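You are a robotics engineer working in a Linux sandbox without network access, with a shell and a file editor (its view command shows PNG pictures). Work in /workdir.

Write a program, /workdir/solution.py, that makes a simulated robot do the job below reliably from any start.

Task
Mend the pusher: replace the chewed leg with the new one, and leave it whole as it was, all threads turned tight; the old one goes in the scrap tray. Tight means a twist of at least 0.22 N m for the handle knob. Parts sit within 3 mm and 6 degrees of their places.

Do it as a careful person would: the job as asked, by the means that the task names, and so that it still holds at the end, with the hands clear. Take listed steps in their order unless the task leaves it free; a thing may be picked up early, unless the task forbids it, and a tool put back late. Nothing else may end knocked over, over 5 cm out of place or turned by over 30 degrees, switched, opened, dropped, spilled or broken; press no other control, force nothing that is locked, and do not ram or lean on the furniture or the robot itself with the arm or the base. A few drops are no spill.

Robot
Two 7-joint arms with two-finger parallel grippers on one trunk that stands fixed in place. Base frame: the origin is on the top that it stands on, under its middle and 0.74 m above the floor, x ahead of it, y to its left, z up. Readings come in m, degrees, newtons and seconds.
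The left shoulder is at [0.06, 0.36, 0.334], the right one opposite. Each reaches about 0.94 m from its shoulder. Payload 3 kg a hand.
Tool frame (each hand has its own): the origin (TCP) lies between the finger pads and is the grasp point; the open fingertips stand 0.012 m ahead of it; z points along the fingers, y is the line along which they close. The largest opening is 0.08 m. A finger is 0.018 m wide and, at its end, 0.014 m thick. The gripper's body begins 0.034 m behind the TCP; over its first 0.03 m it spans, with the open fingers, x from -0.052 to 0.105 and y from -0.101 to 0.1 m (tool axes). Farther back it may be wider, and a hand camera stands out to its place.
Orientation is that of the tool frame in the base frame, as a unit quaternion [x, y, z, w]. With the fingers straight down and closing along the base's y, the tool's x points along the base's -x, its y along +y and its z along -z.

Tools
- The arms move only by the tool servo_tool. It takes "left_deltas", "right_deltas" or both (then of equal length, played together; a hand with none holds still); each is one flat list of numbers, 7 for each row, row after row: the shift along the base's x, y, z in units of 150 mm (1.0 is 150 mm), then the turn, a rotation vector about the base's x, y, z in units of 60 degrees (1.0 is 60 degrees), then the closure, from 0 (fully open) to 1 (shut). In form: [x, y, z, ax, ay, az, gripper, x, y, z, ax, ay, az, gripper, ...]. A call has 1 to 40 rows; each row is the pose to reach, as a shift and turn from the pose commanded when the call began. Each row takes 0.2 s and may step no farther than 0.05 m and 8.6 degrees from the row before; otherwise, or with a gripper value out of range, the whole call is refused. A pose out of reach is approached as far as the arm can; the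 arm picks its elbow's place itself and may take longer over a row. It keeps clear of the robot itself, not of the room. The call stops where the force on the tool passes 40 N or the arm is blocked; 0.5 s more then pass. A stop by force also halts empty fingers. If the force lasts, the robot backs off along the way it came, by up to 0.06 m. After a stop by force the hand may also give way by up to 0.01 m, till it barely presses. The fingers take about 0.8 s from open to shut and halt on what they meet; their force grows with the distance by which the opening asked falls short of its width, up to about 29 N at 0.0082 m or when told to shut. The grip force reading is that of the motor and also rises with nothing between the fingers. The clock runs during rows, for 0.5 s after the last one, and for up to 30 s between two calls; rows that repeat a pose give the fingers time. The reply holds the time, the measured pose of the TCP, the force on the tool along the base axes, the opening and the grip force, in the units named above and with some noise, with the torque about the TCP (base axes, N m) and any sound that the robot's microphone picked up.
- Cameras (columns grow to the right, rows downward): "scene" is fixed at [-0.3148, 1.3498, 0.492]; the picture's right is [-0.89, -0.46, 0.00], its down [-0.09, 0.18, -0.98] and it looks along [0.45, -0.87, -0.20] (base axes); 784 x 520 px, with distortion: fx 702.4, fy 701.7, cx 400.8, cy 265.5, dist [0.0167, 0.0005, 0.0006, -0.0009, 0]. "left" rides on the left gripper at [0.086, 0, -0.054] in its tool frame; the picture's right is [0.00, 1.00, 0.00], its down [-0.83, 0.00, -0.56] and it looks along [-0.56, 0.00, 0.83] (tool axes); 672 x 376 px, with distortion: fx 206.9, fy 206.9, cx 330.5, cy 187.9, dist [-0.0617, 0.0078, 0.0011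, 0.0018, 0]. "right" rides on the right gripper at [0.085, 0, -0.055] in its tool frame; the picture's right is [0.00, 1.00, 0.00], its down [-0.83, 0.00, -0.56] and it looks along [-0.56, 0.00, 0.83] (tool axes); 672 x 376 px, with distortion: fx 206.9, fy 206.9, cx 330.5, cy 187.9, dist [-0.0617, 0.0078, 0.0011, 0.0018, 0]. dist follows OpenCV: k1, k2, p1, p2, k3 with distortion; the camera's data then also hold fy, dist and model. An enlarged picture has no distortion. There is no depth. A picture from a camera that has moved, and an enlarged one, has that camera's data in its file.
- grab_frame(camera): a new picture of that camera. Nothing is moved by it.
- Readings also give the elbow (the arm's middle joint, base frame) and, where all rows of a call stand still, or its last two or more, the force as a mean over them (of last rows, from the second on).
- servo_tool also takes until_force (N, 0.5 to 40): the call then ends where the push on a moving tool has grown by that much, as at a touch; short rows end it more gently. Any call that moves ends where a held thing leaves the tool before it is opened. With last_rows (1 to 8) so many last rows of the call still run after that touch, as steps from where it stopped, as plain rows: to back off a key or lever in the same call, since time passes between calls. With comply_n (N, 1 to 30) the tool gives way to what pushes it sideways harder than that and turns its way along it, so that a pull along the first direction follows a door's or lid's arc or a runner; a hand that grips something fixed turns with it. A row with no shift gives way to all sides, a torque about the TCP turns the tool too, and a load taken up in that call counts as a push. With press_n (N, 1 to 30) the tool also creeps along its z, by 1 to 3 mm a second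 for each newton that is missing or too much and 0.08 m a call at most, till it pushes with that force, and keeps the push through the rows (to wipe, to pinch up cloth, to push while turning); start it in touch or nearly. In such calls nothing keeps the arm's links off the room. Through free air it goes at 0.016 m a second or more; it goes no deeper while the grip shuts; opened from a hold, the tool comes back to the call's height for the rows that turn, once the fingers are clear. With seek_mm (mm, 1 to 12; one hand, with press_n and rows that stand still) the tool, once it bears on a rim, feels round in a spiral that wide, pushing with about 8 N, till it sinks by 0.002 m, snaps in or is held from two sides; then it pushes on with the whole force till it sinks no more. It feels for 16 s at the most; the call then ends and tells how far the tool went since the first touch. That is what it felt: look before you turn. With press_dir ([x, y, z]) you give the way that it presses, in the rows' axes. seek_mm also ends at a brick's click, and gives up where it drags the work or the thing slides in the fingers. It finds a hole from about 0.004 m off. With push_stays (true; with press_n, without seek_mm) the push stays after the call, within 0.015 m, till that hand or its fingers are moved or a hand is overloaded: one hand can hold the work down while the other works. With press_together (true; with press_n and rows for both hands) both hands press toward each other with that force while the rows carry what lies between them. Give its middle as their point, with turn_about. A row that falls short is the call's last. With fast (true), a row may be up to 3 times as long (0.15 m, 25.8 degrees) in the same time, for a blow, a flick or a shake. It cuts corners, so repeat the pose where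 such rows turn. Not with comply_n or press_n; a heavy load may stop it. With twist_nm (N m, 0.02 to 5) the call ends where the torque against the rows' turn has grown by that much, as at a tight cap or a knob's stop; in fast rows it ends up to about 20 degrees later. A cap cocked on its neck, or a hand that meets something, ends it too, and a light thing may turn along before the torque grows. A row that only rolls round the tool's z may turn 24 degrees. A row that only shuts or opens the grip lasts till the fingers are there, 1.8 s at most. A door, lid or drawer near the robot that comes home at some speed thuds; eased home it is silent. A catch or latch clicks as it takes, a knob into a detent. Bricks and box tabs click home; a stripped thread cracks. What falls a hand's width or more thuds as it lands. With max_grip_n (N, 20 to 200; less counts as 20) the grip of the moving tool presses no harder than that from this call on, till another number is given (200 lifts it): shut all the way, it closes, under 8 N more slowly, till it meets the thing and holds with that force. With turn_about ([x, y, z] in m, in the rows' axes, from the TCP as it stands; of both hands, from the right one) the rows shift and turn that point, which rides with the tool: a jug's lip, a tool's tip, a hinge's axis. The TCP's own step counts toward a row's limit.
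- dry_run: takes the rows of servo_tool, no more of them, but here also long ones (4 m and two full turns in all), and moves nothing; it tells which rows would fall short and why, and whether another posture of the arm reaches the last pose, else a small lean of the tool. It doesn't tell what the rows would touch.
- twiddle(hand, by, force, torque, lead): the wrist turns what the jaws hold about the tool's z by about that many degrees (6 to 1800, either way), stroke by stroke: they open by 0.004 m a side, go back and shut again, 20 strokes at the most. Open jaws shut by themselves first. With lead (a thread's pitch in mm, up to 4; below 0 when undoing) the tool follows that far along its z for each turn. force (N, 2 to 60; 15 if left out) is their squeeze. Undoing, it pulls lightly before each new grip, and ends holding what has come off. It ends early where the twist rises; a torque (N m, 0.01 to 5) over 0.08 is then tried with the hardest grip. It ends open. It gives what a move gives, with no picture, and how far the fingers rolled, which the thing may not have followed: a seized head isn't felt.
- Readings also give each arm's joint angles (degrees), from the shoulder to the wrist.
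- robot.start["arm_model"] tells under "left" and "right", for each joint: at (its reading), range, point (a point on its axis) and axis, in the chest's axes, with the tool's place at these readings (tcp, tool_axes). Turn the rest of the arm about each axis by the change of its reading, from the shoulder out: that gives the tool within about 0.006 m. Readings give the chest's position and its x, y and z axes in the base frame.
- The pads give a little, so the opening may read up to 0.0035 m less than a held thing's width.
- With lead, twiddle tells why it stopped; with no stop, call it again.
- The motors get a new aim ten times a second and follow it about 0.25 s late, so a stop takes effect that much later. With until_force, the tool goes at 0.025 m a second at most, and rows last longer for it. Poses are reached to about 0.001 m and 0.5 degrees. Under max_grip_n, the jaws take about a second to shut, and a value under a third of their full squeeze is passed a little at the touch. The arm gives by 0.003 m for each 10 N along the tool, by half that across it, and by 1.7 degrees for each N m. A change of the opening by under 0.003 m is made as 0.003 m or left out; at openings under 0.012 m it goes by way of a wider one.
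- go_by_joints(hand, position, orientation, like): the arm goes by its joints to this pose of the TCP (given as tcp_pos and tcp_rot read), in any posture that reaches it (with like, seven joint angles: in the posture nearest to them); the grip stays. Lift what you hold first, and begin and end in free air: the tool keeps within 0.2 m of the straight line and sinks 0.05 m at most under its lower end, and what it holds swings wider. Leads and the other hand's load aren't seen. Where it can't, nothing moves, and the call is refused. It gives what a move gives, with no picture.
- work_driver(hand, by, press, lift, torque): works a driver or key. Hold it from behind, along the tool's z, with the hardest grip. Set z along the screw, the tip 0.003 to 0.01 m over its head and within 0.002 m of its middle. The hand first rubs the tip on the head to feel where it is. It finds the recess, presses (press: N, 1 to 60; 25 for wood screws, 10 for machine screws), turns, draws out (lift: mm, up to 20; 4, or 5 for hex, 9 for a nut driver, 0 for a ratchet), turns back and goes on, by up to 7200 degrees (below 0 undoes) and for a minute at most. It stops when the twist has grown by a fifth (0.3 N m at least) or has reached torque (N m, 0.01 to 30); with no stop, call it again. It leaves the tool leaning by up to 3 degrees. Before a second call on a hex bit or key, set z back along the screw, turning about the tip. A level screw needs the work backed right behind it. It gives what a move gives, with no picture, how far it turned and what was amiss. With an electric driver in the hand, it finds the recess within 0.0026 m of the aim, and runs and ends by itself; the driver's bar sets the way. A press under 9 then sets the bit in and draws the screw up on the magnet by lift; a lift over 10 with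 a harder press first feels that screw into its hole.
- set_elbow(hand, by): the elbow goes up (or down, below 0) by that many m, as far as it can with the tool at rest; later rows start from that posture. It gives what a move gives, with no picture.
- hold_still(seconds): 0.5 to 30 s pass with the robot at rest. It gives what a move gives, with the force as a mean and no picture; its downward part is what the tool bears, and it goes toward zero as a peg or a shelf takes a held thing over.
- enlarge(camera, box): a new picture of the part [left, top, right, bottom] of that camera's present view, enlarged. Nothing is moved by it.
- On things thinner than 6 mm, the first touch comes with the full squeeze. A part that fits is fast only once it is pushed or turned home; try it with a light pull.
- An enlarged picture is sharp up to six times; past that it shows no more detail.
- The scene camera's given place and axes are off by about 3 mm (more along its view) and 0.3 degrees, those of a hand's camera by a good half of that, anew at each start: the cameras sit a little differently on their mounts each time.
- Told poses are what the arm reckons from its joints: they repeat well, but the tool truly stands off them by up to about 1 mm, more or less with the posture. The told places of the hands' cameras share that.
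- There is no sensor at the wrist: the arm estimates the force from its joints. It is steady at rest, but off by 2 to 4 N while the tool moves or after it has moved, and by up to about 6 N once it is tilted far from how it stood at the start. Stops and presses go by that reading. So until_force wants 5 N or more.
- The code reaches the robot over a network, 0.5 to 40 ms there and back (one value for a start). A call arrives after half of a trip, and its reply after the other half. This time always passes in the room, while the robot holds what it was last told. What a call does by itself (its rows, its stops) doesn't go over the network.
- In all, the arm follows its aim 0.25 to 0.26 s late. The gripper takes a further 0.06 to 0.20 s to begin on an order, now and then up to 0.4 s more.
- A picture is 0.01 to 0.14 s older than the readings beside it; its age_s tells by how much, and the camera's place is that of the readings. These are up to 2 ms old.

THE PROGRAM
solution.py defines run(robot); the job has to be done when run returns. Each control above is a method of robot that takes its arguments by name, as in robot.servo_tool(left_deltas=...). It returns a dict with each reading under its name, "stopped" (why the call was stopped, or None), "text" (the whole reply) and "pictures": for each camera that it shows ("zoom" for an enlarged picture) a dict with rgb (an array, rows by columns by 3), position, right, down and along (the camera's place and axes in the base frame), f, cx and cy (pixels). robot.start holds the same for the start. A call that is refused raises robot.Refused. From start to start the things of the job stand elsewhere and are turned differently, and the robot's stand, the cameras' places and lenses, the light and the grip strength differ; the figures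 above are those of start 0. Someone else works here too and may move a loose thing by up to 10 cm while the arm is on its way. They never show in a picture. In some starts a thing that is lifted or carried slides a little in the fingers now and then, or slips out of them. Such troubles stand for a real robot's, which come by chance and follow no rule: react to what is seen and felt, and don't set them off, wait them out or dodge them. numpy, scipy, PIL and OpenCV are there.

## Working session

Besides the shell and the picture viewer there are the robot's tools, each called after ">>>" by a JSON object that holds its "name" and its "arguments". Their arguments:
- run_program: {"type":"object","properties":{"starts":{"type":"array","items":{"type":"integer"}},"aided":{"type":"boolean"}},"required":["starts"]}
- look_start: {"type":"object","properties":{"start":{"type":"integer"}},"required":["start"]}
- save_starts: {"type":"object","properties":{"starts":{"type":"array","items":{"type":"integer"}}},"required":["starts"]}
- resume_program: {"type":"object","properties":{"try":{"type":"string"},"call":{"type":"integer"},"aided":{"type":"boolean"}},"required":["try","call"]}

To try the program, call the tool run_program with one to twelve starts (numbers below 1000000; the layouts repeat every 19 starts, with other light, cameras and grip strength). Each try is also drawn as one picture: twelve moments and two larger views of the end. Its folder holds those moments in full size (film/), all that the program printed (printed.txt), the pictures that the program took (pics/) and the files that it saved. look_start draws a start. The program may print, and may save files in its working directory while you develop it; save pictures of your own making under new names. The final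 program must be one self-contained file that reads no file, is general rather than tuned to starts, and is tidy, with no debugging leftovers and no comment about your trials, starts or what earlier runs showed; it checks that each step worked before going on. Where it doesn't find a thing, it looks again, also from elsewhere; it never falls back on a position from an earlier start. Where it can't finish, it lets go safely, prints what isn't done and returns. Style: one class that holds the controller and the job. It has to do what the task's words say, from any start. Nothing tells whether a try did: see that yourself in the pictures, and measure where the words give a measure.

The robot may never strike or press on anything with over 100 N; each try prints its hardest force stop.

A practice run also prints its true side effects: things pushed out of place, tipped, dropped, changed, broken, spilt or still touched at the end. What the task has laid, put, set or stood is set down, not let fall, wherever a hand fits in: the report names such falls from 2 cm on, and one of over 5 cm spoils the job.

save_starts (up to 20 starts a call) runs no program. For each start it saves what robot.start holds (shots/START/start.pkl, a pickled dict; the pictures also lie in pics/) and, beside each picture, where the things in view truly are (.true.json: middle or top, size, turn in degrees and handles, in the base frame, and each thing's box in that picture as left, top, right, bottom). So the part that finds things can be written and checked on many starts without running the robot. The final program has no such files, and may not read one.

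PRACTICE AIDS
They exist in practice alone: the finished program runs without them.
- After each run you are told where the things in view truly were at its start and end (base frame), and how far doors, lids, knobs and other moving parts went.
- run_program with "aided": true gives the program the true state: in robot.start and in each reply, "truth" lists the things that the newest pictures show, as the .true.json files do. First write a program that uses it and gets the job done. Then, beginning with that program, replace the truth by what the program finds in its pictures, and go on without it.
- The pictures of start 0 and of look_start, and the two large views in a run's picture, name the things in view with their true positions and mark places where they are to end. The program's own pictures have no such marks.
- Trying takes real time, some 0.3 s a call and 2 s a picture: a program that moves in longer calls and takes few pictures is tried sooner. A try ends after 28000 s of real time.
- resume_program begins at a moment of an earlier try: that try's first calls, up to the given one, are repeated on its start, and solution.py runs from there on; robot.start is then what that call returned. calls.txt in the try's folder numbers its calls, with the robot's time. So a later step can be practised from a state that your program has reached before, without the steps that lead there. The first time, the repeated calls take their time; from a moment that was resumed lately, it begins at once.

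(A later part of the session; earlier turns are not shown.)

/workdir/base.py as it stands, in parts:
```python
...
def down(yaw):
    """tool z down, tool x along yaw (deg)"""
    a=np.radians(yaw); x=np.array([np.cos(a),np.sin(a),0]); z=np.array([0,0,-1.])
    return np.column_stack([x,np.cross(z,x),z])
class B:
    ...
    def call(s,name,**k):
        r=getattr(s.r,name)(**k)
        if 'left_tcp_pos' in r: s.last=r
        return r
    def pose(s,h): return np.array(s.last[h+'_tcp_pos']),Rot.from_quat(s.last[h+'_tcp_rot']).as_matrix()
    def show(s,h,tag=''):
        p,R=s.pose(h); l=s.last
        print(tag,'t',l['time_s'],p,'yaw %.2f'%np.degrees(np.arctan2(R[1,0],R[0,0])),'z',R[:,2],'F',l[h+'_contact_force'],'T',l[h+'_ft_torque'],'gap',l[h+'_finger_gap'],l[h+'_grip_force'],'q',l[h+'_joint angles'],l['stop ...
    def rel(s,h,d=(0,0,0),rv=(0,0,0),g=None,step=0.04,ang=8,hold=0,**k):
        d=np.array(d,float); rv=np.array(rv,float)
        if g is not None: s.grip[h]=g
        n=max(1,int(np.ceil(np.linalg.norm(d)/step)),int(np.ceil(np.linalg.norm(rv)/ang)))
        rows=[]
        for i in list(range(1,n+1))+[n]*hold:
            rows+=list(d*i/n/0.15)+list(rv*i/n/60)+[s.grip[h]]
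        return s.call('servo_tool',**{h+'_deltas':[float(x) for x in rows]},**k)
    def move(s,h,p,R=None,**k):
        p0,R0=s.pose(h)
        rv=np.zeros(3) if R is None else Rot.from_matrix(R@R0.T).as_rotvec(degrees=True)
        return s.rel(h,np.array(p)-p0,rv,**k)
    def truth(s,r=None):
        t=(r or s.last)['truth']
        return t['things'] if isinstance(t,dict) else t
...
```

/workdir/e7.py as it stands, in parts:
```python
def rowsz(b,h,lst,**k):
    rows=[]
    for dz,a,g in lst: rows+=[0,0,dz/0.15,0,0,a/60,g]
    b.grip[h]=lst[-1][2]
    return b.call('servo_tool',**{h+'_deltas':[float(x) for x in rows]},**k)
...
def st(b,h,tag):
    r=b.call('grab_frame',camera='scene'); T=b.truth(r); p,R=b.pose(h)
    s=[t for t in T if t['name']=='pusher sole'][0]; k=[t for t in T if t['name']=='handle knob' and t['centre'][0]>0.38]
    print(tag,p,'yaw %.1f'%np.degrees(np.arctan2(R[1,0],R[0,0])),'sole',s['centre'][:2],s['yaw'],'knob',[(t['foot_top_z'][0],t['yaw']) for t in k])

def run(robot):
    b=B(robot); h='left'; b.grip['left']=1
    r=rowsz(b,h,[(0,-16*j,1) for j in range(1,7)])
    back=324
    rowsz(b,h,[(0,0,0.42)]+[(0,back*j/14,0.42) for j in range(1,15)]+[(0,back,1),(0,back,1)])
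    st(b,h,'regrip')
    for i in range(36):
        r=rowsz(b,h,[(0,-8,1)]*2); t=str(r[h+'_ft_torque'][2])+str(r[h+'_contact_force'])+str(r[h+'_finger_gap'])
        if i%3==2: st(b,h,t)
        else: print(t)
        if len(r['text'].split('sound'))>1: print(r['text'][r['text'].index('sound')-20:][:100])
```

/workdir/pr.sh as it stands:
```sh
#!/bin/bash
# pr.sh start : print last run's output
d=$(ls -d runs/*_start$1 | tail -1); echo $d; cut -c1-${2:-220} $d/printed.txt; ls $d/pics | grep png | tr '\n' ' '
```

>>> {"name": "resume_program", "arguments": {"try": "runs/008_start13", "call": 160, "aided": true}}

```text
start 13: the program ran to its end; ended at 280 s after 51 calls; force stops 0; side effects: fb knob was pushed out of place; pb knob is still touched; picture: runs/010_start13/film.png
truly, at the start (base frame, m): pusher sole middle [0.363, 0.052, 0.039], turned -132.0 degrees; leg middle [0.129, -0.098, 0.022], turned 168.0 degrees; leg middle [0.377, 0.04, 0.022], turned 48.0 degrees; riser middle [0.363, 0.052, 0.041], turned -132.0 degrees; pusher handle middle [0.363, 0.052, 0.092], turned -132.0 degrees; handle knob middle [0.429, 0.124, 0.076], turned -132.0 degrees; handle knob middle [0.297, -0.022, 0.076], turned -132.0 degrees; chewed leg middle [0.35, 0.063, 0.022], turned -132.0 degrees; scrap top [0.32, -0.352, 0.004], turned 94.0 degrees; pusher leaflet middle [0.58, 0.022, 0.133], turned -90.0 degrees; scrap tray middle [0.32, -0.352, 0.015], turned 94.0 degrees; clamp knob middle [0.4, 0.352, 0.013], turned -70.0 degrees; clamp knob middle [0.4, 0.427, 0.013], turned -90.0 degrees
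truly, at the end (base frame, m): pusher sole middle [0.47, 0.219, 0.039], turned 62.0 degrees; leg middle [0.129, -0.098, 0.022], turned 168.0 degrees; leg middle [0.454, 0.228, 0.022], turned -118.0 degrees; riser middle [0.47, 0.219, 0.041], turned 62.0 degrees; pusher handle middle [0.471, 0.219, 0.092], turned 62.0 degrees; handle knob middle [0.425, 0.131, 0.077], turned -120.0 degrees; handle knob middle [0.517, 0.306, 0.077], turned 62.0 degrees; scrap top [0.32, -0.352, 0.004], turned 94.0 degrees; pusher leaflet middle [0.595, 0.015, 0.133], turned -93.0 degrees; clamp knob middle [0.418, 0.366, 0.013], turned -30.0 degrees; feather middle [0.308, 0.368, 0.008], turned -90.0 degrees; clamp knob middle [0.4, 0.427, 0.013], turned -90.0 degrees; feather middle [0.309, 0.416, 0.008], turned -93.0 degrees; feather middle [0.225, 0.367, 0.008], turned -88.0 degrees; feather middle [0.226, 0.415, 0.008], turned -91.0 degrees; feather middle [0.308, 0.461, 0.008], turned -89.0 degrees
regrip [0.4299 0.1257 0.0982] yaw -134.5 sole [0.363, 0.053] -133.0 knob [(0.064, 72.0)]
0.16[1.3, -0.2, -0.6]0.0323
0.28[0.4, 0.0, -0.3]0.0323
0.24[-0.1, 0.2, 0.6]0.0323 [0.4299 0.1251 0.0981] yaw -158.2 sole [0.356, 0.059] -138.0 knob [(0.064, 49.0)]
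0.12[-3.3, -0.2, 0.9]0.0323
0.33[-2.6, 0.3, -1.8]0.0323
0.11[-1.0, 1.4, -3.4]0.0323 [0.4303 0.125  0.098 ] yaw 177.7 sole [0.336, 0.094] -162.0 knob [(0.064, 25.0)]
0.18[0.2, 0.5, -0.6]0.0323
0.13[-0.2, -0.4, -0.1]0.0323
0.19[-0.6, 1.4, -1.1]0.0323 [0.4299 0.1251 0.098 ] yaw 153.7 sole [0.331, 0.133] 175.0 knob [(0.064, 1.0)]
0.14[-0.4, -1.8, -0.5]0.0323
0.23[-0.7, -0.2, -0.5]0.0325
0.29[-1.6, -0.2, -0.4]0.0325 [0.43   0.1251 0.098 ] yaw 129.8 sole [0.342, 0.172] 152.0 knob [(0.064, -22.0)]
0.07[-2.4, 1.3, -0.2]0.0325
0.09[-3.7, 3.0, 0.7]0.0325
0.07[-2.7, 2.5, -0.4]0.0325 [0.4306 0.1251 0.0978] yaw 105.8 sole [0.368, 0.202] 129.0 knob [(0.064, -46.0)]
0.07[-1.0, 1.1, 0.3]0.0325
0.05[-1.0, 1.6, 1.5]0.0325
0.11[-0.5, -0.4, 1.7]0.0325 [0.4301 0.126  0.0978] yaw 81.9 sole [0.403, 0.221] 106.0 knob [(0.064, -69.0)]
0.11[-1.2, 0.8, -0.2]0.0325
0.17[-1.2, 1.9, -0.6]0.0325
0.21[-0.5, 2.1, -0.6]0.0325 [0.4301 0.1259 0.0978] yaw 57.7 sole [0.444, 0.224] 82.0 knob [(0.064, -93.0), (0.064, 82.0)]
0.09[1.1, 1.7, 0.6]0.0326
0.45[-0.6, 2.1, 1.5]0.0326
0.25[-3.6, 1.9, 3.0]0.0328 [0.4301 0.1257 0.098 ] yaw 34.0 sole [0.47, 0.217] 66.0 knob [(0.064, -109.0), (0.064, 67.0)]
0.21[-4.7, 2.8, 2.0]0.0323
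0.31[-1.1, 4.0, 1.6]0.0315
0.43[-3.7, 3.4, 4.2]0.0318 [0.4297 0.1259 0.0985] yaw 10.4 sole [0.47, 0.216] 66.0 knob [(0.064, -113.0), (0.064, 66.0)]
0.33[-5.1, 3.0, 5.0]0.0323
0.43[-2.2, 3.4, -0.3]0.0328
0.22[-2.8, 2.9, -0.3]0.0326 [0.4304 0.1265 0.0982] yaw -14.2 sole [0.47, 0.216] 65.0 knob [(0.064, -116.0), (0.064, 65.0)]
0.12[-1.0, 4.1, -0.6]0.0322
0.44[-2.4, 3.6, 1.1]0.0318
0.54[-4.0, 2.1, 3.3]0.0323 [0.4298 0.1254 0.0988] yaw -37.7 sole [0.47, 0.215] 63.0 knob [(0.064, -119.0), (0.064, 63.0)]
0.39[-2.4, 0.0, -0.7]0.0328
0.23[-0.6, 0.2, -0.7]0.0326
0.04[-2.5, 0.1, -0.2]0.0318 [0.4299 0.1253 0.0978] yaw -62.3 sole [0.47, 0.219] 62.0 knob [(0.064, -120.0), (0.064, 62.0)]
```

```bash
cd /workdir
python3 - <<'E'
s=open('e6.py').read()
s=s[:s.index('def run')]+'''
def run(robot):
    b=B(robot); h='left'; b.grip['left']=1
    k=np.array([0.4302,0.1253,0])
    b.rel(h,g=0.4)
    for yaw in (17,47,77,107,137,227):
        b.move(h,k+[0,0,0.103]); b.move(h,k+[0,0,0.103],down(yaw))
        r=b.rel(h,(0,0,-0.024),step=0.001,until_force=6); print(yaw,b.pose(h)[0],(r['stopped'] or '')[:20])
    b.move(h,k+[0,0,0.103]); b.move(h,k+[0,0,0.103],down(137))
    for i in range(6):
        b.move(h,k+[0,0,0.103],down(62))
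        b.move(h,k+[0,0,0.094],down(62)); b.rel(h,g=1)
        r=rowsz(b,h,[(0,0,1)]*8+[(0,-2*j,1) for j in range(1,16)],press_n=18,twist_nm=0.35)
        st(b,h,str(r[h+'_ft_torque'])+str(r[h+'_contact_force'])+str(r[h+'_finger_gap'])+str(r['stopped'])[:60])
        b.rel(h,g=0.4)
'''
open('e7.py','w').write(s)
E
cat base.py e7.py > solution.py
```

```text
(no output)
```

>>> {"name": "resume_program", "arguments": {"try": "runs/008_start13", "call": 160, "aided": true}}

```text
start 13: the program ran to its end; ended at 349 s after 57 calls; force stops 0; side effects: none; picture: runs/011_start13/film.png
truly, at the start (base frame, m): pusher sole middle [0.363, 0.052, 0.039], turned -132.0 degrees; leg middle [0.129, -0.098, 0.022], turned 168.0 degrees; leg middle [0.377, 0.04, 0.022], turned 48.0 degrees; riser middle [0.363, 0.052, 0.041], turned -132.0 degrees; pusher handle middle [0.363, 0.052, 0.092], turned -132.0 degrees; handle knob middle [0.429, 0.124, 0.076], turned -132.0 degrees; handle knob middle [0.297, -0.022, 0.076], turned -132.0 degrees; chewed leg middle [0.35, 0.063, 0.022], turned -132.0 degrees; scrap top [0.32, -0.352, 0.004], turned 94.0 degrees; pusher leaflet middle [0.58, 0.022, 0.133], turned -90.0 degrees; scrap tray middle [0.32, -0.352, 0.015], turned 94.0 degrees; clamp knob middle [0.4, 0.352, 0.013], turned -70.0 degrees; clamp knob middle [0.4, 0.427, 0.013], turned -90.0 degrees
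truly, at the end (base frame, m): pusher sole middle [0.365, 0.053, 0.039], turned -133.0 degrees; leg middle [0.129, -0.098, 0.022], turned 168.0 degrees; leg middle [0.378, 0.041, 0.022], turned 47.0 degrees; riser middle [0.365, 0.053, 0.041], turned -133.0 degrees; pusher handle middle [0.365, 0.053, 0.092], turned -133.0 degrees; handle knob middle [0.432, 0.125, 0.076], turned 53.0 degrees; handle knob middle [0.297, -0.019, 0.076], turned -133.0 degrees; chewed leg middle [0.352, 0.065, 0.022], turned -133.0 degrees; scrap top [0.32, -0.352, 0.004], turned 94.0 degrees; pusher leaflet middle [0.58, 0.022, 0.133], turned -90.0 degrees; clamp knob middle [0.4, 0.352, 0.013], turned -70.0 degrees; feather middle [0.308, 0.368, 0.008], turned -90.0 degrees; clamp knob middle [0.4, 0.427, 0.013], turned -90.0 degrees; feather middle [0.309, 0.416, 0.008], turned -93.0 degrees; feather middle [0.225, 0.367, 0.008], turned -88.0 degrees; feather middle [0.226, 0.415, 0.008], turned -91.0 degrees
17 [0.4303 0.1249 0.0793] 
47 [0.4303 0.1251 0.079 ] 
77 [0.4302 0.1254 0.0789] 
107 [0.4309 0.1251 0.0794] 
137 [0.4303 0.1255 0.0956] stopped in row 9 (le
227 [0.4304 0.1249 0.0808] stopped in row 24 (l
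[-0.01, -0.02, 0.13][0.2, -0.1, -0.6]0.0333stopped in row 17 (left hand): the torque grew by the amount [0.431  0.1251 0.0941] yaw 45.6 sole [0.364, 0.053] -133.0 knob [(0.064, 152.0)]
[-0.13, -0.25, -0.02][-3.4, 1.2, 16.8]0.032None [0.4313 0.1255 0.0946] yaw 31.8 sole [0.364, 0.053] -133.0 knob [(0.064, 122.0)]
[0.02, -0.1, 0.13][-3.3, -2.5, 17.5]0.0323None [0.4317 0.1242 0.0928] yaw 31.8 sole [0.364, 0.053] -133.0 knob [(0.064, 89.0)]
[0.1, 0.01, -0.16][-1.6, 0.9, 2.5]0.0328stopped in row 21 (left hand): the torque grew by the amount [0.4309 0.1255 0.0933] yaw 38.9 sole [0.364, 0.053] -133.0 knob [(0.064, 66.0)]
[-0.07, -0.27, -0.1][-1.4, 1.7, 0.3]0.032stopped in row 17 (left hand): the torque grew by the amount [0.4311 0.1258 0.0909] yaw 47.0 sole [0.365, 0.053] -133.0 knob [(0.064, 64.0)]
[-0.2, -0.05, 0.42][-5.0, 3.4, 18.9]0.0322None [0.4319 0.1253 0.0903] yaw 33.2 sole [0.365, 0.053] -133.0 knob [(0.064, 53.0)]
```

```bash
cd /workdir
python3 - <<'E'
s=open('e6.py').read()
s=s[:s.index('def run')]+'''
def run(robot):
    b=B(robot); h='left'; b.grip['left']=1
    k=np.array([0.4305,0.1253,0])
    r=rowsz(b,h,[(0,-16*j,1) for j in range(1,7)])
    b.rel(h,g=0.4)
    y=-98.6+72*2+36
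    b.move(h,k+[0,0,0.103]); b.rel(h,rv=(0,0,90),ang=24); b.move(h,k+[0,0,0.103],down(y))
    b.move(h,k+[0,0,0.088],down(y)); b.rel(h,g=1)
    st(b,h,'grip')
    r=rowsz(b,h,[(0,0,1)]*8,press_n=18)
    for j in range(12):
        T=[]
        for i in range(4):
            r=rowsz(b,h,[(0,-1.2,1)]*2,press_n=18); T.append(r[h+'_ft_torque'][2])
        st(b,h,'%.2f '%np.mean(T)+str(r[h+'_contact_force'][2])+' '+str(r[h+'_finger_gap']))
        if 'crack' in r['text']: print('CRACK')
'''
open('e7.py','w').write(s)
E
cat base.py e7.py > solution.py
```

```text
(no output)
```

>>> {"name": "resume_program", "arguments": {"try": "runs/008_start13", "call": 160, "aided": true}}

```text
start 13: the program ran to its end; ended at 296 s after 69 calls; force stops 0; side effects: pb knob is still touched; picture: runs/012_start13/film.png
truly, at the start (base frame, m): pusher sole middle [0.363, 0.052, 0.039], turned -132.0 degrees; leg middle [0.129, -0.098, 0.022], turned 168.0 degrees; leg middle [0.377, 0.04, 0.022], turned 48.0 degrees; riser middle [0.363, 0.052, 0.041], turned -132.0 degrees; pusher handle middle [0.363, 0.052, 0.092], turned -132.0 degrees; handle knob middle [0.429, 0.124, 0.076], turned -132.0 degrees; handle knob middle [0.297, -0.022, 0.076], turned -132.0 degrees; chewed leg middle [0.35, 0.063, 0.022], turned -132.0 degrees; scrap top [0.32, -0.352, 0.004], turned 94.0 degrees; pusher leaflet middle [0.58, 0.022, 0.133], turned -90.0 degrees; scrap tray middle [0.32, -0.352, 0.015], turned 94.0 degrees; clamp knob middle [0.4, 0.352, 0.013], turned -70.0 degrees; clamp knob middle [0.4, 0.427, 0.013], turned -90.0 degrees
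truly, at the end (base frame, m): pusher sole middle [0.361, 0.055, 0.039], turned -136.0 degrees; leg middle [0.129, -0.098, 0.022], turned 168.0 degrees; leg middle [0.374, 0.043, 0.022], turned 45.0 degrees; riser middle [0.361, 0.055, 0.041], turned -136.0 degrees; pusher handle middle [0.361, 0.055, 0.092], turned -136.0 degrees; handle knob middle [0.432, 0.125, 0.076], turned 43.0 degrees; handle knob middle [0.29, -0.014, 0.076], turned -136.0 degrees; chewed leg middle [0.348, 0.068, 0.022], turned -135.0 degrees; scrap top [0.32, -0.352, 0.004], turned 94.0 degrees; pusher leaflet middle [0.58, 0.022, 0.133], turned -90.0 degrees; clamp knob middle [0.4, 0.352, 0.013], turned -70.0 degrees; feather middle [0.308, 0.368, 0.008], turned -90.0 degrees; clamp knob middle [0.4, 0.427, 0.013], turned -90.0 degrees; feather middle [0.309, 0.416, 0.008], turned -93.0 degrees; feather middle [0.225, 0.367, 0.008], turned -88.0 degrees; feather middle [0.226, 0.415, 0.008], turned -91.0 degrees
grip [0.4301 0.1258 0.0882] yaw 81.5 sole [0.363, 0.053] -133.0 knob [(0.064, 72.0)]
0.29 18.1 0.033 [0.4307 0.1254 0.088 ] yaw 77.0 sole [0.363, 0.053] -133.0 knob [(0.064, 68.0)]
0.30 20.4 0.033 [0.4309 0.1252 0.0878] yaw 72.4 sole [0.363, 0.053] -133.0 knob [(0.064, 63.0)]
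0.32 20.0 0.0331 [0.4312 0.1248 0.0876] yaw 67.6 sole [0.363, 0.053] -133.0 knob [(0.064, 59.0)]
0.46 16.1 0.0333 [0.4315 0.1247 0.0871] yaw 62.9 sole [0.363, 0.053] -133.0 knob [(0.064, 56.0)]
0.42 17.6 0.0334 [0.4314 0.1251 0.0865] yaw 58.2 sole [0.363, 0.053] -133.0 knob [(0.064, 54.0)]
0.38 15.3 0.0334 [0.4317 0.125  0.0857] yaw 53.2 sole [0.363, 0.053] -134.0 knob [(0.064, 53.0)]
0.35 17.6 0.0334 [0.4316 0.1253 0.0849] yaw 48.4 sole [0.363, 0.053] -134.0 knob [(0.064, 52.0)]
0.29 17.5 0.0331 [0.4317 0.125  0.0842] yaw 43.1 sole [0.363, 0.053] -134.0 knob [(0.064, 52.0)]
0.20 19.4 0.0326 [0.4316 0.1249 0.0838] yaw 38.6 sole [0.363, 0.053] -134.0 knob [(0.064, 51.0)]
0.42 17.2 0.0322 [0.4312 0.1248 0.0838] yaw 34.0 sole [0.363, 0.053] -134.0 knob [(0.064, 50.0)]
0.63 14.8 0.0322 [0.4314 0.1249 0.0838] yaw 29.5 sole [0.363, 0.054] -134.0 knob [(0.064, 47.0)]
0.65 21.4 0.0322 [0.4315 0.1249 0.0838] yaw 24.8 sole [0.361, 0.055] -136.0 knob [(0.064, 43.0)]
```

```bash
cd /workdir
python3 - <<'E'
s=open('e6.py').read()
s=s[:s.index('def run')]+'''
def run(robot):
    b=B(robot); h='left'; b.grip['left']=1
    k=np.array([0.4305,0.1253,0]); k2=np.array([0.297,-0.0185,0])
    b.move('right',[0.33,-0.12,0.2],down(227),g=0.35)
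    b.move('right',k2+[0,0,0.12],down(227)); b.move('right',k2+[0,0,0.088],down(227)); b.rel('right',g=1); b.show('right')
    r=rowsz(b,h,[(0,-16*j,1) for j in range(1,7)])
    b.rel(h,g=0.4)
    y=-98.6+72*2+36
    b.move(h,k+[0,0,0.103]); b.rel(h,rv=(0,0,90),ang=24); b.move(h,k+[0,0,0.103],down(y))
    b.move(h,k+[0,0,0.087],down(y)); b.rel(h,g=1)
    st(b,h,'grip')
    for j in range(18):
        T=[]
        for i in range(4):
            r=rowsz(b,h,[(0,-1.2,1)]*2); T.append(r[h+'_ft_torque'][2])
            if 'crack' in r['text']: print('CRACK')
        st(b,h,'%.2f '%np.mean(T)+str(r[h+'_contact_force'][2])+' '+str(r[h+'_finger_gap']))
    b.rel(h,g=0.4); b.move(h,k+[0,0,0.098]); b.move(h,k+[0,0,0.098],down(100))
    for tq in (0.35,0.6,1.0):
        r=b.call('twiddle',hand=h,by=60,lead=1.25,force=60,torque=tq); st(b,h,str([(k,v) for k,v in r.items() if not k.startswith(('left_','right_','chest','truth','text','pict'))]))
'''
open('e7.py','w').write(s)
E
cat base.py e7.py > solution.py
```

```text
(no output)
```

>>> {"name": "resume_program", "arguments": {"try": "runs/008_start13", "call": 160, "aided": true}}

```text
start 13: the program ran to its end; ended at 364 s after 111 calls; force stops 0; side effects: pb knob is still touched; pb knob is still touched; picture: runs/013_start13/film.png
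truly, at the start (base frame, m): pusher sole middle [0.363, 0.052, 0.039], turned -132.0 degrees; leg middle [0.129, -0.098, 0.022], turned 168.0 degrees; leg middle [0.377, 0.04, 0.022], turned 48.0 degrees; riser middle [0.363, 0.052, 0.041], turned -132.0 degrees; pusher handle middle [0.363, 0.052, 0.092], turned -132.0 degrees; handle knob middle [0.429, 0.124, 0.076], turned -132.0 degrees; handle knob middle [0.297, -0.022, 0.076], turned -132.0 degrees; chewed leg middle [0.35, 0.063, 0.022], turned -132.0 degrees; scrap top [0.32, -0.352, 0.004], turned 94.0 degrees; pusher leaflet middle [0.58, 0.022, 0.133], turned -90.0 degrees; scrap tray middle [0.32, -0.352, 0.015], turned 94.0 degrees; clamp knob middle [0.4, 0.352, 0.013], turned -70.0 degrees; clamp knob middle [0.4, 0.427, 0.013], turned -90.0 degrees
truly, at the end (base frame, m): pusher sole middle [0.371, 0.046, 0.039], turned -139.0 degrees; leg middle [0.129, -0.098, 0.022], turned 168.0 degrees; leg middle [0.383, 0.033, 0.022], turned 41.0 degrees; riser middle [0.371, 0.046, 0.041], turned -139.0 degrees; pusher handle middle [0.371, 0.046, 0.092], turned -139.0 degrees; handle knob middle [0.445, 0.111, 0.076], turned 28.0 degrees; handle knob middle [0.297, -0.019, 0.076], turned -133.0 degrees; chewed leg middle [0.359, 0.06, 0.022], turned -139.0 degrees; scrap top [0.32, -0.352, 0.004], turned 94.0 degrees; pusher leaflet middle [0.58, 0.022, 0.133], turned -90.0 degrees; clamp knob middle [0.4, 0.352, 0.013], turned -70.0 degrees; feather middle [0.308, 0.368, 0.008], turned -90.0 degrees; clamp knob middle [0.4, 0.427, 0.013], turned -90.0 degrees; feather middle [0.225, 0.367, 0.008], turned -88.0 degrees; feather middle [0.309, 0.416, 0.008], turned -93.0 degrees; scrap tray middle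 [0.32, -0.352, 0.015], turned 94.0 degrees
021 -0.0053 -1.    ] F [-1.0, -1.9, 0.5] T [0.04, -0.21, 0.07] gap 0.0334 31.9 q [28.0, 10.1, 24.6, 152.5, -13.0, 19.1, 17.4] None
grip [0.4304 0.1262 0.0868] yaw 81.1 sole [0.363, 0.053] -133.0 knob [(0.064, 72.0)]
0.15 1.4 0.0331 [0.4305 0.1261 0.0867] yaw 76.5 sole [0.363, 0.053] -133.0 knob [(0.064, 68.0)]
0.21 0.1 0.0331 [0.4307 0.126  0.0867] yaw 72.0 sole [0.363, 0.053] -133.0 knob [(0.064, 63.0)]
0.25 1.3 0.0331 [0.4308 0.1259 0.0867] yaw 67.4 sole [0.363, 0.053] -133.0 knob [(0.064, 59.0)]
0.31 1.2 0.0331 [0.431  0.1257 0.0867] yaw 62.7 sole [0.363, 0.053] -133.0 knob [(0.064, 54.0)]
0.55 0.2 0.0331 [0.4313 0.1255 0.0864] yaw 57.8 sole [0.363, 0.053] -133.0 knob [(0.064, 49.0)]
0.54 -0.9 0.0333 [0.4313 0.1262 0.0866] yaw 53.4 sole [0.363, 0.053] -133.0 knob [(0.064, 48.0)]
0.42 0.4 0.0334 [0.4311 0.1259 0.0866] yaw 48.2 sole [0.363, 0.053] -133.0 knob [(0.064, 47.0)]
0.39 -1.0 0.0334 [0.4313 0.1259 0.0866] yaw 43.4 sole [0.363, 0.053] -133.0 knob [(0.064, 46.0)]
0.37 -0.9 0.0333 [0.4312 0.126  0.0867] yaw 38.5 sole [0.363, 0.053] -133.0 knob [(0.064, 46.0)]
0.32 -1.3 0.0326 [0.4314 0.126  0.0867] yaw 33.6 sole [0.363, 0.053] -133.0 knob [(0.064, 46.0)]
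0.27 -0.8 0.0322 [0.4312 0.1261 0.0867] yaw 28.6 sole [0.363, 0.053] -133.0 knob [(0.064, 45.0)]
0.53 -0.5 0.0322 [0.4318 0.1261 0.0867] yaw 24.8 sole [0.363, 0.053] -133.0 knob [(0.064, 44.0)]
0.75 0.2 0.0322 [0.4317 0.1262 0.0867] yaw 19.9 sole [0.363, 0.053] -133.0 knob [(0.064, 40.0)]
0.73 0.1 0.0323 [0.4324 0.1262 0.0865] yaw 15.3 sole [0.363, 0.053] -133.0 knob [(0.064, 38.0)]
0.56 0.7 0.0326 [0.4324 0.1265 0.0869] yaw 10.6 sole [0.362, 0.053] -133.0 knob [(0.064, 37.0)]
0.66 0.8 0.0331 [0.4325 0.1269 0.0866] yaw 5.4 sole [0.361, 0.054] -132.0 knob [(0.064, 36.0)]
0.56 2.5 0.0333 [0.4327 0.127  0.0867] yaw 0.5 sole [0.361, 0.054] -132.0 knob [(0.064, 35.0)]
0.16 0.7 0.0314 [0.4324 0.1269 0.0866] yaw -5.0 sole [0.36, 0.055] -131.0 knob [(0.064, 36.0)]
[('stopped', 'the twist at the wrist rose to the torque asked for'), ('time_s', 340.6), ('fingers rolled', 10.0), ('strokes', 2)] [0.4277 0.1235 0.0981] yaw 89.0 sole [0.362, 0.053] -132.0 knob [(0.064, 35.0)]
[('stopped', None), ('time_s', 348.2), ('fingers rolled', 60.0), ('strokes', 1)] [0.4271 0.1174 0.0996] yaw 29.1 sole [0.366, 0.051] -134.0 knob [(0.064, 33.0)]
[('stopped', 'the grip shut on nothing'), ('time_s', 363.5), ('fingers rolled', 10.0), ('strokes', 1)] [0.4185 0.1109 0.0963] yaw 8.1 sole [0.371, 0.046] -139.0 knob [(0.064, 28.0)]
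```

```bash
cd /workdir
cat > e8.py <<'E'
import time
def ori(yaw,pitch=0):
    return down(yaw)@Rot.from_euler('y',pitch,degrees=True).as_matrix()
def path(b,h,way,n=6):
    p0,R0=b.pose(h); cur=np.r_[p0,np.degrees(np.arctan2(R0[1,0],R0[0,0]))%360,0]; rows=[]
    for w in way:
        w=np.array(w,float)
        for i in range(1,n+1):
            c=cur+(w-cur)*i/n
            rows+=list((c[:3]-p0)/0.15)+list(Rot.from_matrix(ori(c[3],c[4])@R0.T).as_rotvec(degrees=True)/60)+[0.4]
        cur=w
    return [float(x) for x in rows]
def run(robot):
    b=B(robot)
    b.move('left',[0.38,0.36,0.33],down(180)); b.move('right',[0.38,-0.36,0.33],down(180)); b.show('left'); b.show('right')
    def dr(tag,**k):
        t=time.time(); r=robot.dry_run(**{h+'_deltas':path(b,h,w) for h,w in k.items()})
        print(tag,'%.1fs'%(time.time()-t),r['text'][:330].replace('\n',' | '))
    for r in (0.28,0.24,0.2,0.17):
      for yaw in (135,-45):
        p=np.array([0.06,0.36])+r*np.array([0.707,-0.707])
        dr(('L',r,yaw),left=[[*p,0.2,yaw,0],[*p,0.087,yaw,0]])
    for x in (0.15,0.1,0.05,0.0):
        dr(('post',x),right=[[x,0,0.25,180,0],[x,0,0.05,180,0]])
    for yaw in (190,370):
        dr(('leg1',yaw),right=[[0.013,-0.114,0.2,yaw,0],[0.013,-0.114,0.044,yaw,0]])
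    dr(('leg1 L',190),left=[[0.013,-0.114,0.2,190,0],[0.013,-0.114,0.044,190,0]])
    dr('same spot',left=[[0.3,0.05,0.2,90,0]],right=[[0.3,-0.05,0.2,270,0]])
    dr('0.2 apart',left=[[0.3,0.1,0.2,90,0]],right=[[0.3,-0.1,0.2,270,0]])
    dr('0.2 apart x',left=[[0.4,0.0,0.2,180,0]],right=[[0.2,0,0.2,180,0]])
    dr('far',left=[[0.33,-0.37,0.2,180,0]],right=[[0.38,-0.7,0.33,180,0]])
E
cat base.py e8.py > solution.py
```

```text
(no output)
```

>>> {"name": "run_program", "arguments": {"starts": [14]}}

```text
start 14: the program ran to its end; ended at 5 s after 21 calls; force stops 0; side effects: none; picture: runs/014_start14/film.png
truly, at the start (base frame, m): pusher sole middle [0.291, 0.143, 0.039], turned -45.0 degrees; leg middle [0.304, 0.155, 0.022], turned 135.0 degrees; riser middle [0.291, 0.143, 0.041], turned -45.0 degrees; pusher handle middle [0.291, 0.143, 0.092], turned -45.0 degrees; handle knob middle [0.222, 0.211, 0.076], turned -45.0 degrees; handle knob middle [0.362, 0.073, 0.076], turned -45.0 degrees; chewed leg middle [0.279, 0.13, 0.022], turned -45.0 degrees; clamp knob middle [0.4, 0.452, 0.013], turned -70.0 degrees; pusher leaflet middle [0.577, 0.134, 0.133], turned -90.0 degrees; clamp knob middle [0.4, 0.527, 0.013], turned -90.0 degrees; spacer middle [0.395, 0.595, 0.014], turned -90.0 degrees; scrap tray middle [0.405, -0.12, 0.015], turned -90.0 degrees; spacer middle [0.395, 0.655, 0.014], turned -90.0 degrees
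truly, at the end (base frame, m): pusher sole middle [0.291, 0.143, 0.039], turned -45.0 degrees; leg middle [0.304, 0.155, 0.022], turned 135.0 degrees; riser middle [0.291, 0.143, 0.041], turned -45.0 degrees; pusher handle middle [0.291, 0.143, 0.092], turned -45.0 degrees; handle knob middle [0.222, 0.211, 0.076], turned -45.0 degrees; handle knob middle [0.362, 0.073, 0.076], turned -45.0 degrees; chewed leg middle [0.279, 0.13, 0.022], turned -45.0 degrees; scrap top [0.405, -0.12, 0.004], turned -90.0 degrees; clamp knob middle [0.4, 0.452, 0.013], turned -70.0 degrees; clamp knob middle [0.4, 0.527, 0.013], turned -90.0 degrees; pusher leaflet middle [0.577, 0.134, 0.133], turned -90.0 degrees; spacer middle [0.395, 0.595, 0.014], turned -90.0 degrees; scrap tray middle [0.405, -0.12, 0.015], turned -90.0 degrees; spacer middle [0.395, 0.655, 0.014], turned -90.0 degrees
, 9, 10, 11, 12 (row 5: joint 2, 4 at its end (1 is at the shoulder); short by 0.04 m and 284.0 degrees; another posture of the arm reaches the last pose)
('L', 0.17, 135) 0.2s left hand would fall short: row 4, 5, 6, 7, 8, 9, 10, 11, 12 (row 4: joint 2, 4 at its end (1 is at the shoulder); short by 0.022 m and 4.0 degrees; no clear posture reaches the last pose from here; it does with the tool turned by [11.0, 11.0, 0.0] degrees about the base axes)
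('L', 0.17, -45) 0.8s left hand would fall short: row 4, 5, 6, 7, 8, 9, 10, 11, 12 (row 4: joint 2, 4 at its end (1 is at the shoulder); short by 0.022 m and 17.0 degrees; no clear posture reaches the last pose from here; it does with the tool turned by [11.0, -11.0, 0.0] degrees about the base axes)
('post', 0.15) 0.1s every row is in reach
('post', 0.1) 0.4s right hand would fall short: row 9, 10, 11, 12 (row 9: the arm would meet the robot's body; short by 0.007 m and 0.0 degrees; no clear posture reaches the last pose from here; it does with the tool turned by [0.0, 15.0, 0.0] degrees about the base axes)
('post', 0.05) 0.7s right hand would fall short: row 6, 7, 8, 9, 10, 11, 12 (row 6: the arm would meet the robot's body; short by 0.036 m and 0.0 degrees; no clear posture reaches the last pose from here)
('post', 0.0) 0.6s right hand would fall short: row 6, 7, 8, 9, 10, 11, 12 (row 6: the arm would meet the robot's body; short by 0.048 m and 0.0 degrees; no clear posture reaches the last pose from here)
('leg1', 190) 0.4s right hand would fall short: row 3, 4, 5, 6, 7, 8, 9, 10, 11, 12 (row 3: joint 2, 4 at its end (1 is at the shoulder); short by 0.038 m and 1.0 degrees; no clear posture reaches the last pose from here; it does with the tool turned by [15.0, 3.0, 0.0] degrees about the base axes)
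('leg1', 370) 1.2s right hand would fall short: row 3, 4, 5, 6, 7, 8, 9, 10, 11, 12 (row 3: the arm would meet the robot's body; short by 0.06 m and 25.0 degrees; no clear posture reaches the last pose from here; it does with the tool turned by [15.0, 3.0, 0.0] degrees about the base axes)
('leg1 L', 190) 0.4s left hand would fall short: row 6, 7, 8, 9, 10, 11, 12 (row 6: the arm would meet the robot's body; short by 0.057 m and 1.0 degrees; no clear posture reaches the last pose from here; it does with the tool turned by [12.0, -9.0, 0.0] degrees about the base axes)
same spot 0.1s every row is in reach
0.2 apart 0.1s every row is in reach
0.2 apart x 0.4s every row is in reach
far 0.1s every row is in reach
```

```bash
cd /workdir; ./pr.sh 14 300 | head -14
```

```text
runs/014_start14
 t 3.9 [0.3799 0.3597 0.3297] yaw 180.00 z [ 0.  0. -1.] F [0.9, 0.2, 0.1] T [0.29, -0.13, 0.14] gap 0.08 0.0 q [-4.5, -42.3, 4.2, 157.1, 3.1, 65.2, -2.7] None
 t 3.9 [ 0.3796 -0.36    0.3299] yaw -179.89 z [ 0.002  0.004 -1.   ] F [1.1, 2.3, -0.1] T [-0.62, -0.07, 0.02] gap 0.08 0.1 q [13.2, -43.3, -12.2, 157.0, -8.9, 65.7, 7.8] None
('L', 0.28, 135) 0.1s every row is in reach
('L', 0.28, -45) 1.0s left hand would fall short: row 5, 6, 7, 8, 9, 10, 11, 12 (row 5: joint 2, 7 at its end (1 is at the shoulder); short by 0.007 m and 35.0 degrees; another posture of the arm reaches the last pose)
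('L', 0.24, 135) 0.3s left hand would fall short: row 6, 7, 8, 9, 10, 11, 12 (row 6: joint 2, 4 at its end (1 is at the shoulder); short by 0.011 m and 2.0 degrees; another posture of the arm reaches the last pose)
('L', 0.24, -45) 0.8s left hand would fall short: row 5, 6, 7, 8, 9, 10, 11, 12 (row 5: joint 2, 4, 7 at its end (1 is at the shoulder); short by 0.006 m and 37.0 degrees; another posture of the arm reaches the last pose)
('L', 0.2, 135) 0.3s left hand would fall short: row 5, 6, 7, 8, 9, 10, 11, 12 (row 5: joint 2, 4 at its end (1 is at the shoulder); short by 0.043 m and 7.0 degrees; no clear posture reaches the last pose from here; it does with the tool turned by [0.0, 15.0, 0.0] degrees about the base axes)
('L', 0.2, -45) 1.2s left hand would fall short: row 5, 6, 7, 8, 9, 10, 11, 12 (row 5: joint 2, 4 at its end (1 is at the shoulder); short by 0.04 m and 284.0 degrees; another posture of the arm reaches the last pose)
('L', 0.17, 135) 0.2s left hand would fall short: row 4, 5, 6, 7, 8, 9, 10, 11, 12 (row 4: joint 2, 4 at its end (1 is at the shoulder); short by 0.022 m and 4.0 degrees; no clear posture reaches the last pose from here; it does with the tool turned by [11.0, 11.0, 0.0] degrees about the base axes)
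('L', 0.17, -45) 0.8s left hand would fall short: row 4, 5, 6, 7, 8, 9, 10, 11, 12 (row 4: joint 2, 4 at its end (1 is at the shoulder); short by 0.022 m and 17.0 degrees; no clear posture reaches the last pose from here; it does with the tool turned by [11.0, -11.0, 0.0] degrees about the base axes
('post', 0.15) 0.1s every row is in reach
('post', 0.1) 0.4s right hand would fall short: row 9, 10, 11, 12 (row 9: the arm would meet the robot's body; short by 0.007 m and 0.0 degrees; no clear posture reaches the last pose from here; it does with the tool turned by [0.0, 15.0, 0.0] degrees about the base axes)
('post', 0.05) 0.7s right hand would fall short: row 6, 7, 8, 9, 10, 11, 12 (row 6: the arm would meet the robot's body; short by 0.036 m and 0.0 degrees; no clear posture reaches the last pose from here)
```

```bash
cd /workdir
python3 - <<'E'
s=open('e6.py').read()
s=s[:s.index('def st(')]+'''
def st(b,h):
    T=b.truth(b.call('grab_frame',camera='scene')); p,R=b.pose(h)
    s=[t for t in T if t['name']=='pusher sole'][0]; k=[t for t in T if t['name']=='handle knob' and t['centre'][0]>0.38][0]
    b.k=np.array(s['centre'])*[1,1,0]-0.098*np.array([np.cos(np.radians(s['yaw'])),np.sin(np.radians(s['yaw'])),0]); b.y=s['yaw']+180
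    return 'z %.4f hand %.0f sole %.0f rel %.0f'%(p[2],np.degrees(np.arctan2(R[1,0],R[0,0])),s['yaw'],(k['yaw']-s['yaw'])%360)
def run(robot):
    b=B(robot); h='left'; b.grip['left']=1
    b.k=np.array([0.4305,0.1253,0]); b.y=47
    r=rowsz(b,h,[(0,-14*j,1) for j in range(1,7)])
    b.rel(h,g=0.4)
    b.move(h,b.k+[0,0,0.103]); b.rel(h,rv=(0,0,120),ang=24)
    def stroke(sign,z,P,G,tw,n=18):
        k=b.k.copy()
        b.move(h,b.pose(h)[0]*[1,1,0]+[0,0,0.09]);b.move(h,k+[0,0,0.09],down(b.y-sign*36)); b.move(h,k+[0,0,z],down(b.y-sign*36)); b.rel(h,g=1,max_grip_n=G)
        r=rowsz(b,h,[(0,0,1)]*6,press_n=P); f=r[h+'_contact_force'][2]; z1=b.pose(h)[0][2]
        r=rowsz(b,h,[(0,sign*72*j/n,1) for j in range(1,n+1)],press_n=P,**({'twist_nm':tw} if tw else {}))
        print(sign,z,P,G,tw,'| F',f,'z',z1,'|',st(b,h),'T',r[h+'_ft_torque'][2],'F',r[h+'_contact_force'][2],r[h+'_finger_gap'],r[h+'_grip_force'],str(r['stopped'])[:18])
        b.rel(h,g=0.4)
    for z,P,G,tw in ((0.083,18,22,0.45),(0.083,25,200,0.5),(0.083,18,200,0.45),(0.083,25,22,0.5)):
        stroke(-1,z,P,G,tw); stroke(-1,z,P,G,tw)
        stroke(1,z,P,G,None)
'''
open('e9.py','w').write(s)
E
cat base.py e9.py > solution.py
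```

```text
(no output)
```

>>> {"name": "resume_program", "arguments": {"try": "runs/008_start13", "call": 160, "aided": true}}

```text
start 13: the program ran to its end; ended at 375 s after 100 calls; force stops 1, the hardest at 40 N; side effects: none; picture: runs/015_start13/film.png
truly, at the start (base frame, m): pusher sole middle [0.363, 0.052, 0.039], turned -132.0 degrees; leg middle [0.129, -0.098, 0.022], turned 168.0 degrees; leg middle [0.377, 0.04, 0.022], turned 48.0 degrees; riser middle [0.363, 0.052, 0.041], turned -132.0 degrees; pusher handle middle [0.363, 0.052, 0.092], turned -132.0 degrees; handle knob middle [0.429, 0.124, 0.076], turned -132.0 degrees; handle knob middle [0.297, -0.022, 0.076], turned -132.0 degrees; chewed leg middle [0.35, 0.063, 0.022], turned -132.0 degrees; scrap top [0.32, -0.352, 0.004], turned 94.0 degrees; pusher leaflet middle [0.58, 0.022, 0.133], turned -90.0 degrees; scrap tray middle [0.32, -0.352, 0.015], turned 94.0 degrees; clamp knob middle [0.4, 0.352, 0.013], turned -70.0 degrees; clamp knob middle [0.4, 0.427, 0.013], turned -90.0 degrees
truly, at the end (base frame, m): pusher sole middle [0.453, 0.021, 0.039], turned -77.0 degrees; leg middle [0.129, -0.098, 0.022], turned 168.0 degrees; leg middle [0.471, 0.025, 0.022], turned 103.0 degrees; riser middle [0.453, 0.021, 0.041], turned -77.0 degrees; pusher handle middle [0.453, 0.021, 0.092], turned -77.0 degrees; handle knob middle [0.43, 0.117, 0.077], turned 175.0 degrees; handle knob middle [0.475, -0.075, 0.076], turned -77.0 degrees; chewed leg middle [0.436, 0.017, 0.022], turned -77.0 degrees; scrap top [0.32, -0.352, 0.004], turned 94.0 degrees; pusher leaflet middle [0.604, 0.027, 0.133], turned -90.0 degrees; clamp knob middle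 [0.4, 0.352, 0.013], turned -70.0 degrees; feather middle [0.308, 0.368, 0.008], turned -90.0 degrees; clamp knob middle [0.4, 0.427, 0.013], turned -90.0 degrees; feather middle [0.309, 0.416, 0.008], turned -93.0 degrees; feather middle [0.225, 0.367, 0.008], turned -88.0 degrees; feather middle [0.226, 0.415, 0.008], turned -91.0 degrees
-1 0.083 18 22 0.45 | F 17.0 z 0.0835 | z 0.0834 hand 36 sole -132 rel 188 T -0.17 F -0.3 0.0322 17.7 stopped in row 13 
-1 0.083 18 22 0.45 | F 19.2 z 0.0825 | z 0.0791 hand 71 sole -132 rel 187 T 0.04 F 2.6 0.0325 16.3 stopped in row 5 (
1 0.083 18 22 None | F 17.2 z 0.0829 | z 0.0765 hand 84 sole -127 rel 230 T 0.05 F 16.9 0.0323 18.4 None
-1 0.083 25 200 0.5 | F 24.4 z 0.0825 | z 0.0812 hand 43 sole -127 rel 189 T -0.04 F 1.0 0.0323 32.6 stopped in row 13 
-1 0.083 25 200 0.5 | F 24.6 z 0.0824 | z 0.0800 hand 77 sole -125 rel 185 T -0.06 F 0.7 0.0322 31.5 stopped in row 5 (
1 0.083 25 200 None | F 24.2 z 0.0832 | z 0.0831 hand 91 sole -125 rel 256 T -0.25 F 23.4 0.0338 31.8 None
-1 0.083 18 200 0.45 | F 16.7 z 0.0837 | z 0.0835 hand 24 sole -124 rel 187 T -0.13 F 3.2 0.0334 32.1 stopped in row 18 
-1 0.083 18 200 0.45 | F 21.0 z 0.0837 | z 0.0837 hand 77 sole -124 rel 182 T -0.03 F 0.1 0.0322 31.9 stopped in row 5 (
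1 0.083 18 200 None | F 18.1 z 0.0824 | z 0.0825 hand 92 sole -124 rel 254 T 0.12 F 18.6 0.0338 31.9 None
-1 0.083 25 22 0.5 | F 18.1 z 0.0804 | z 0.0768 hand 72 sole -124 rel 237 T 0.12 F 0.9 0.0338 18.0 stopped in row 6 (
-1 0.083 25 22 0.5 | F 19.0 z 0.078 | z 0.0769 hand 84 sole -126 rel 227 T 0.18 F 1.6 0.0323 17.2 stopped in row 4 (
1 0.083 25 22 None | F 17.9 z 0.0764 | z 0.0781 hand 84 sole -77 rel 252 T -0.1 F -1.2 0.0323 18.7 stopped in row 18
```

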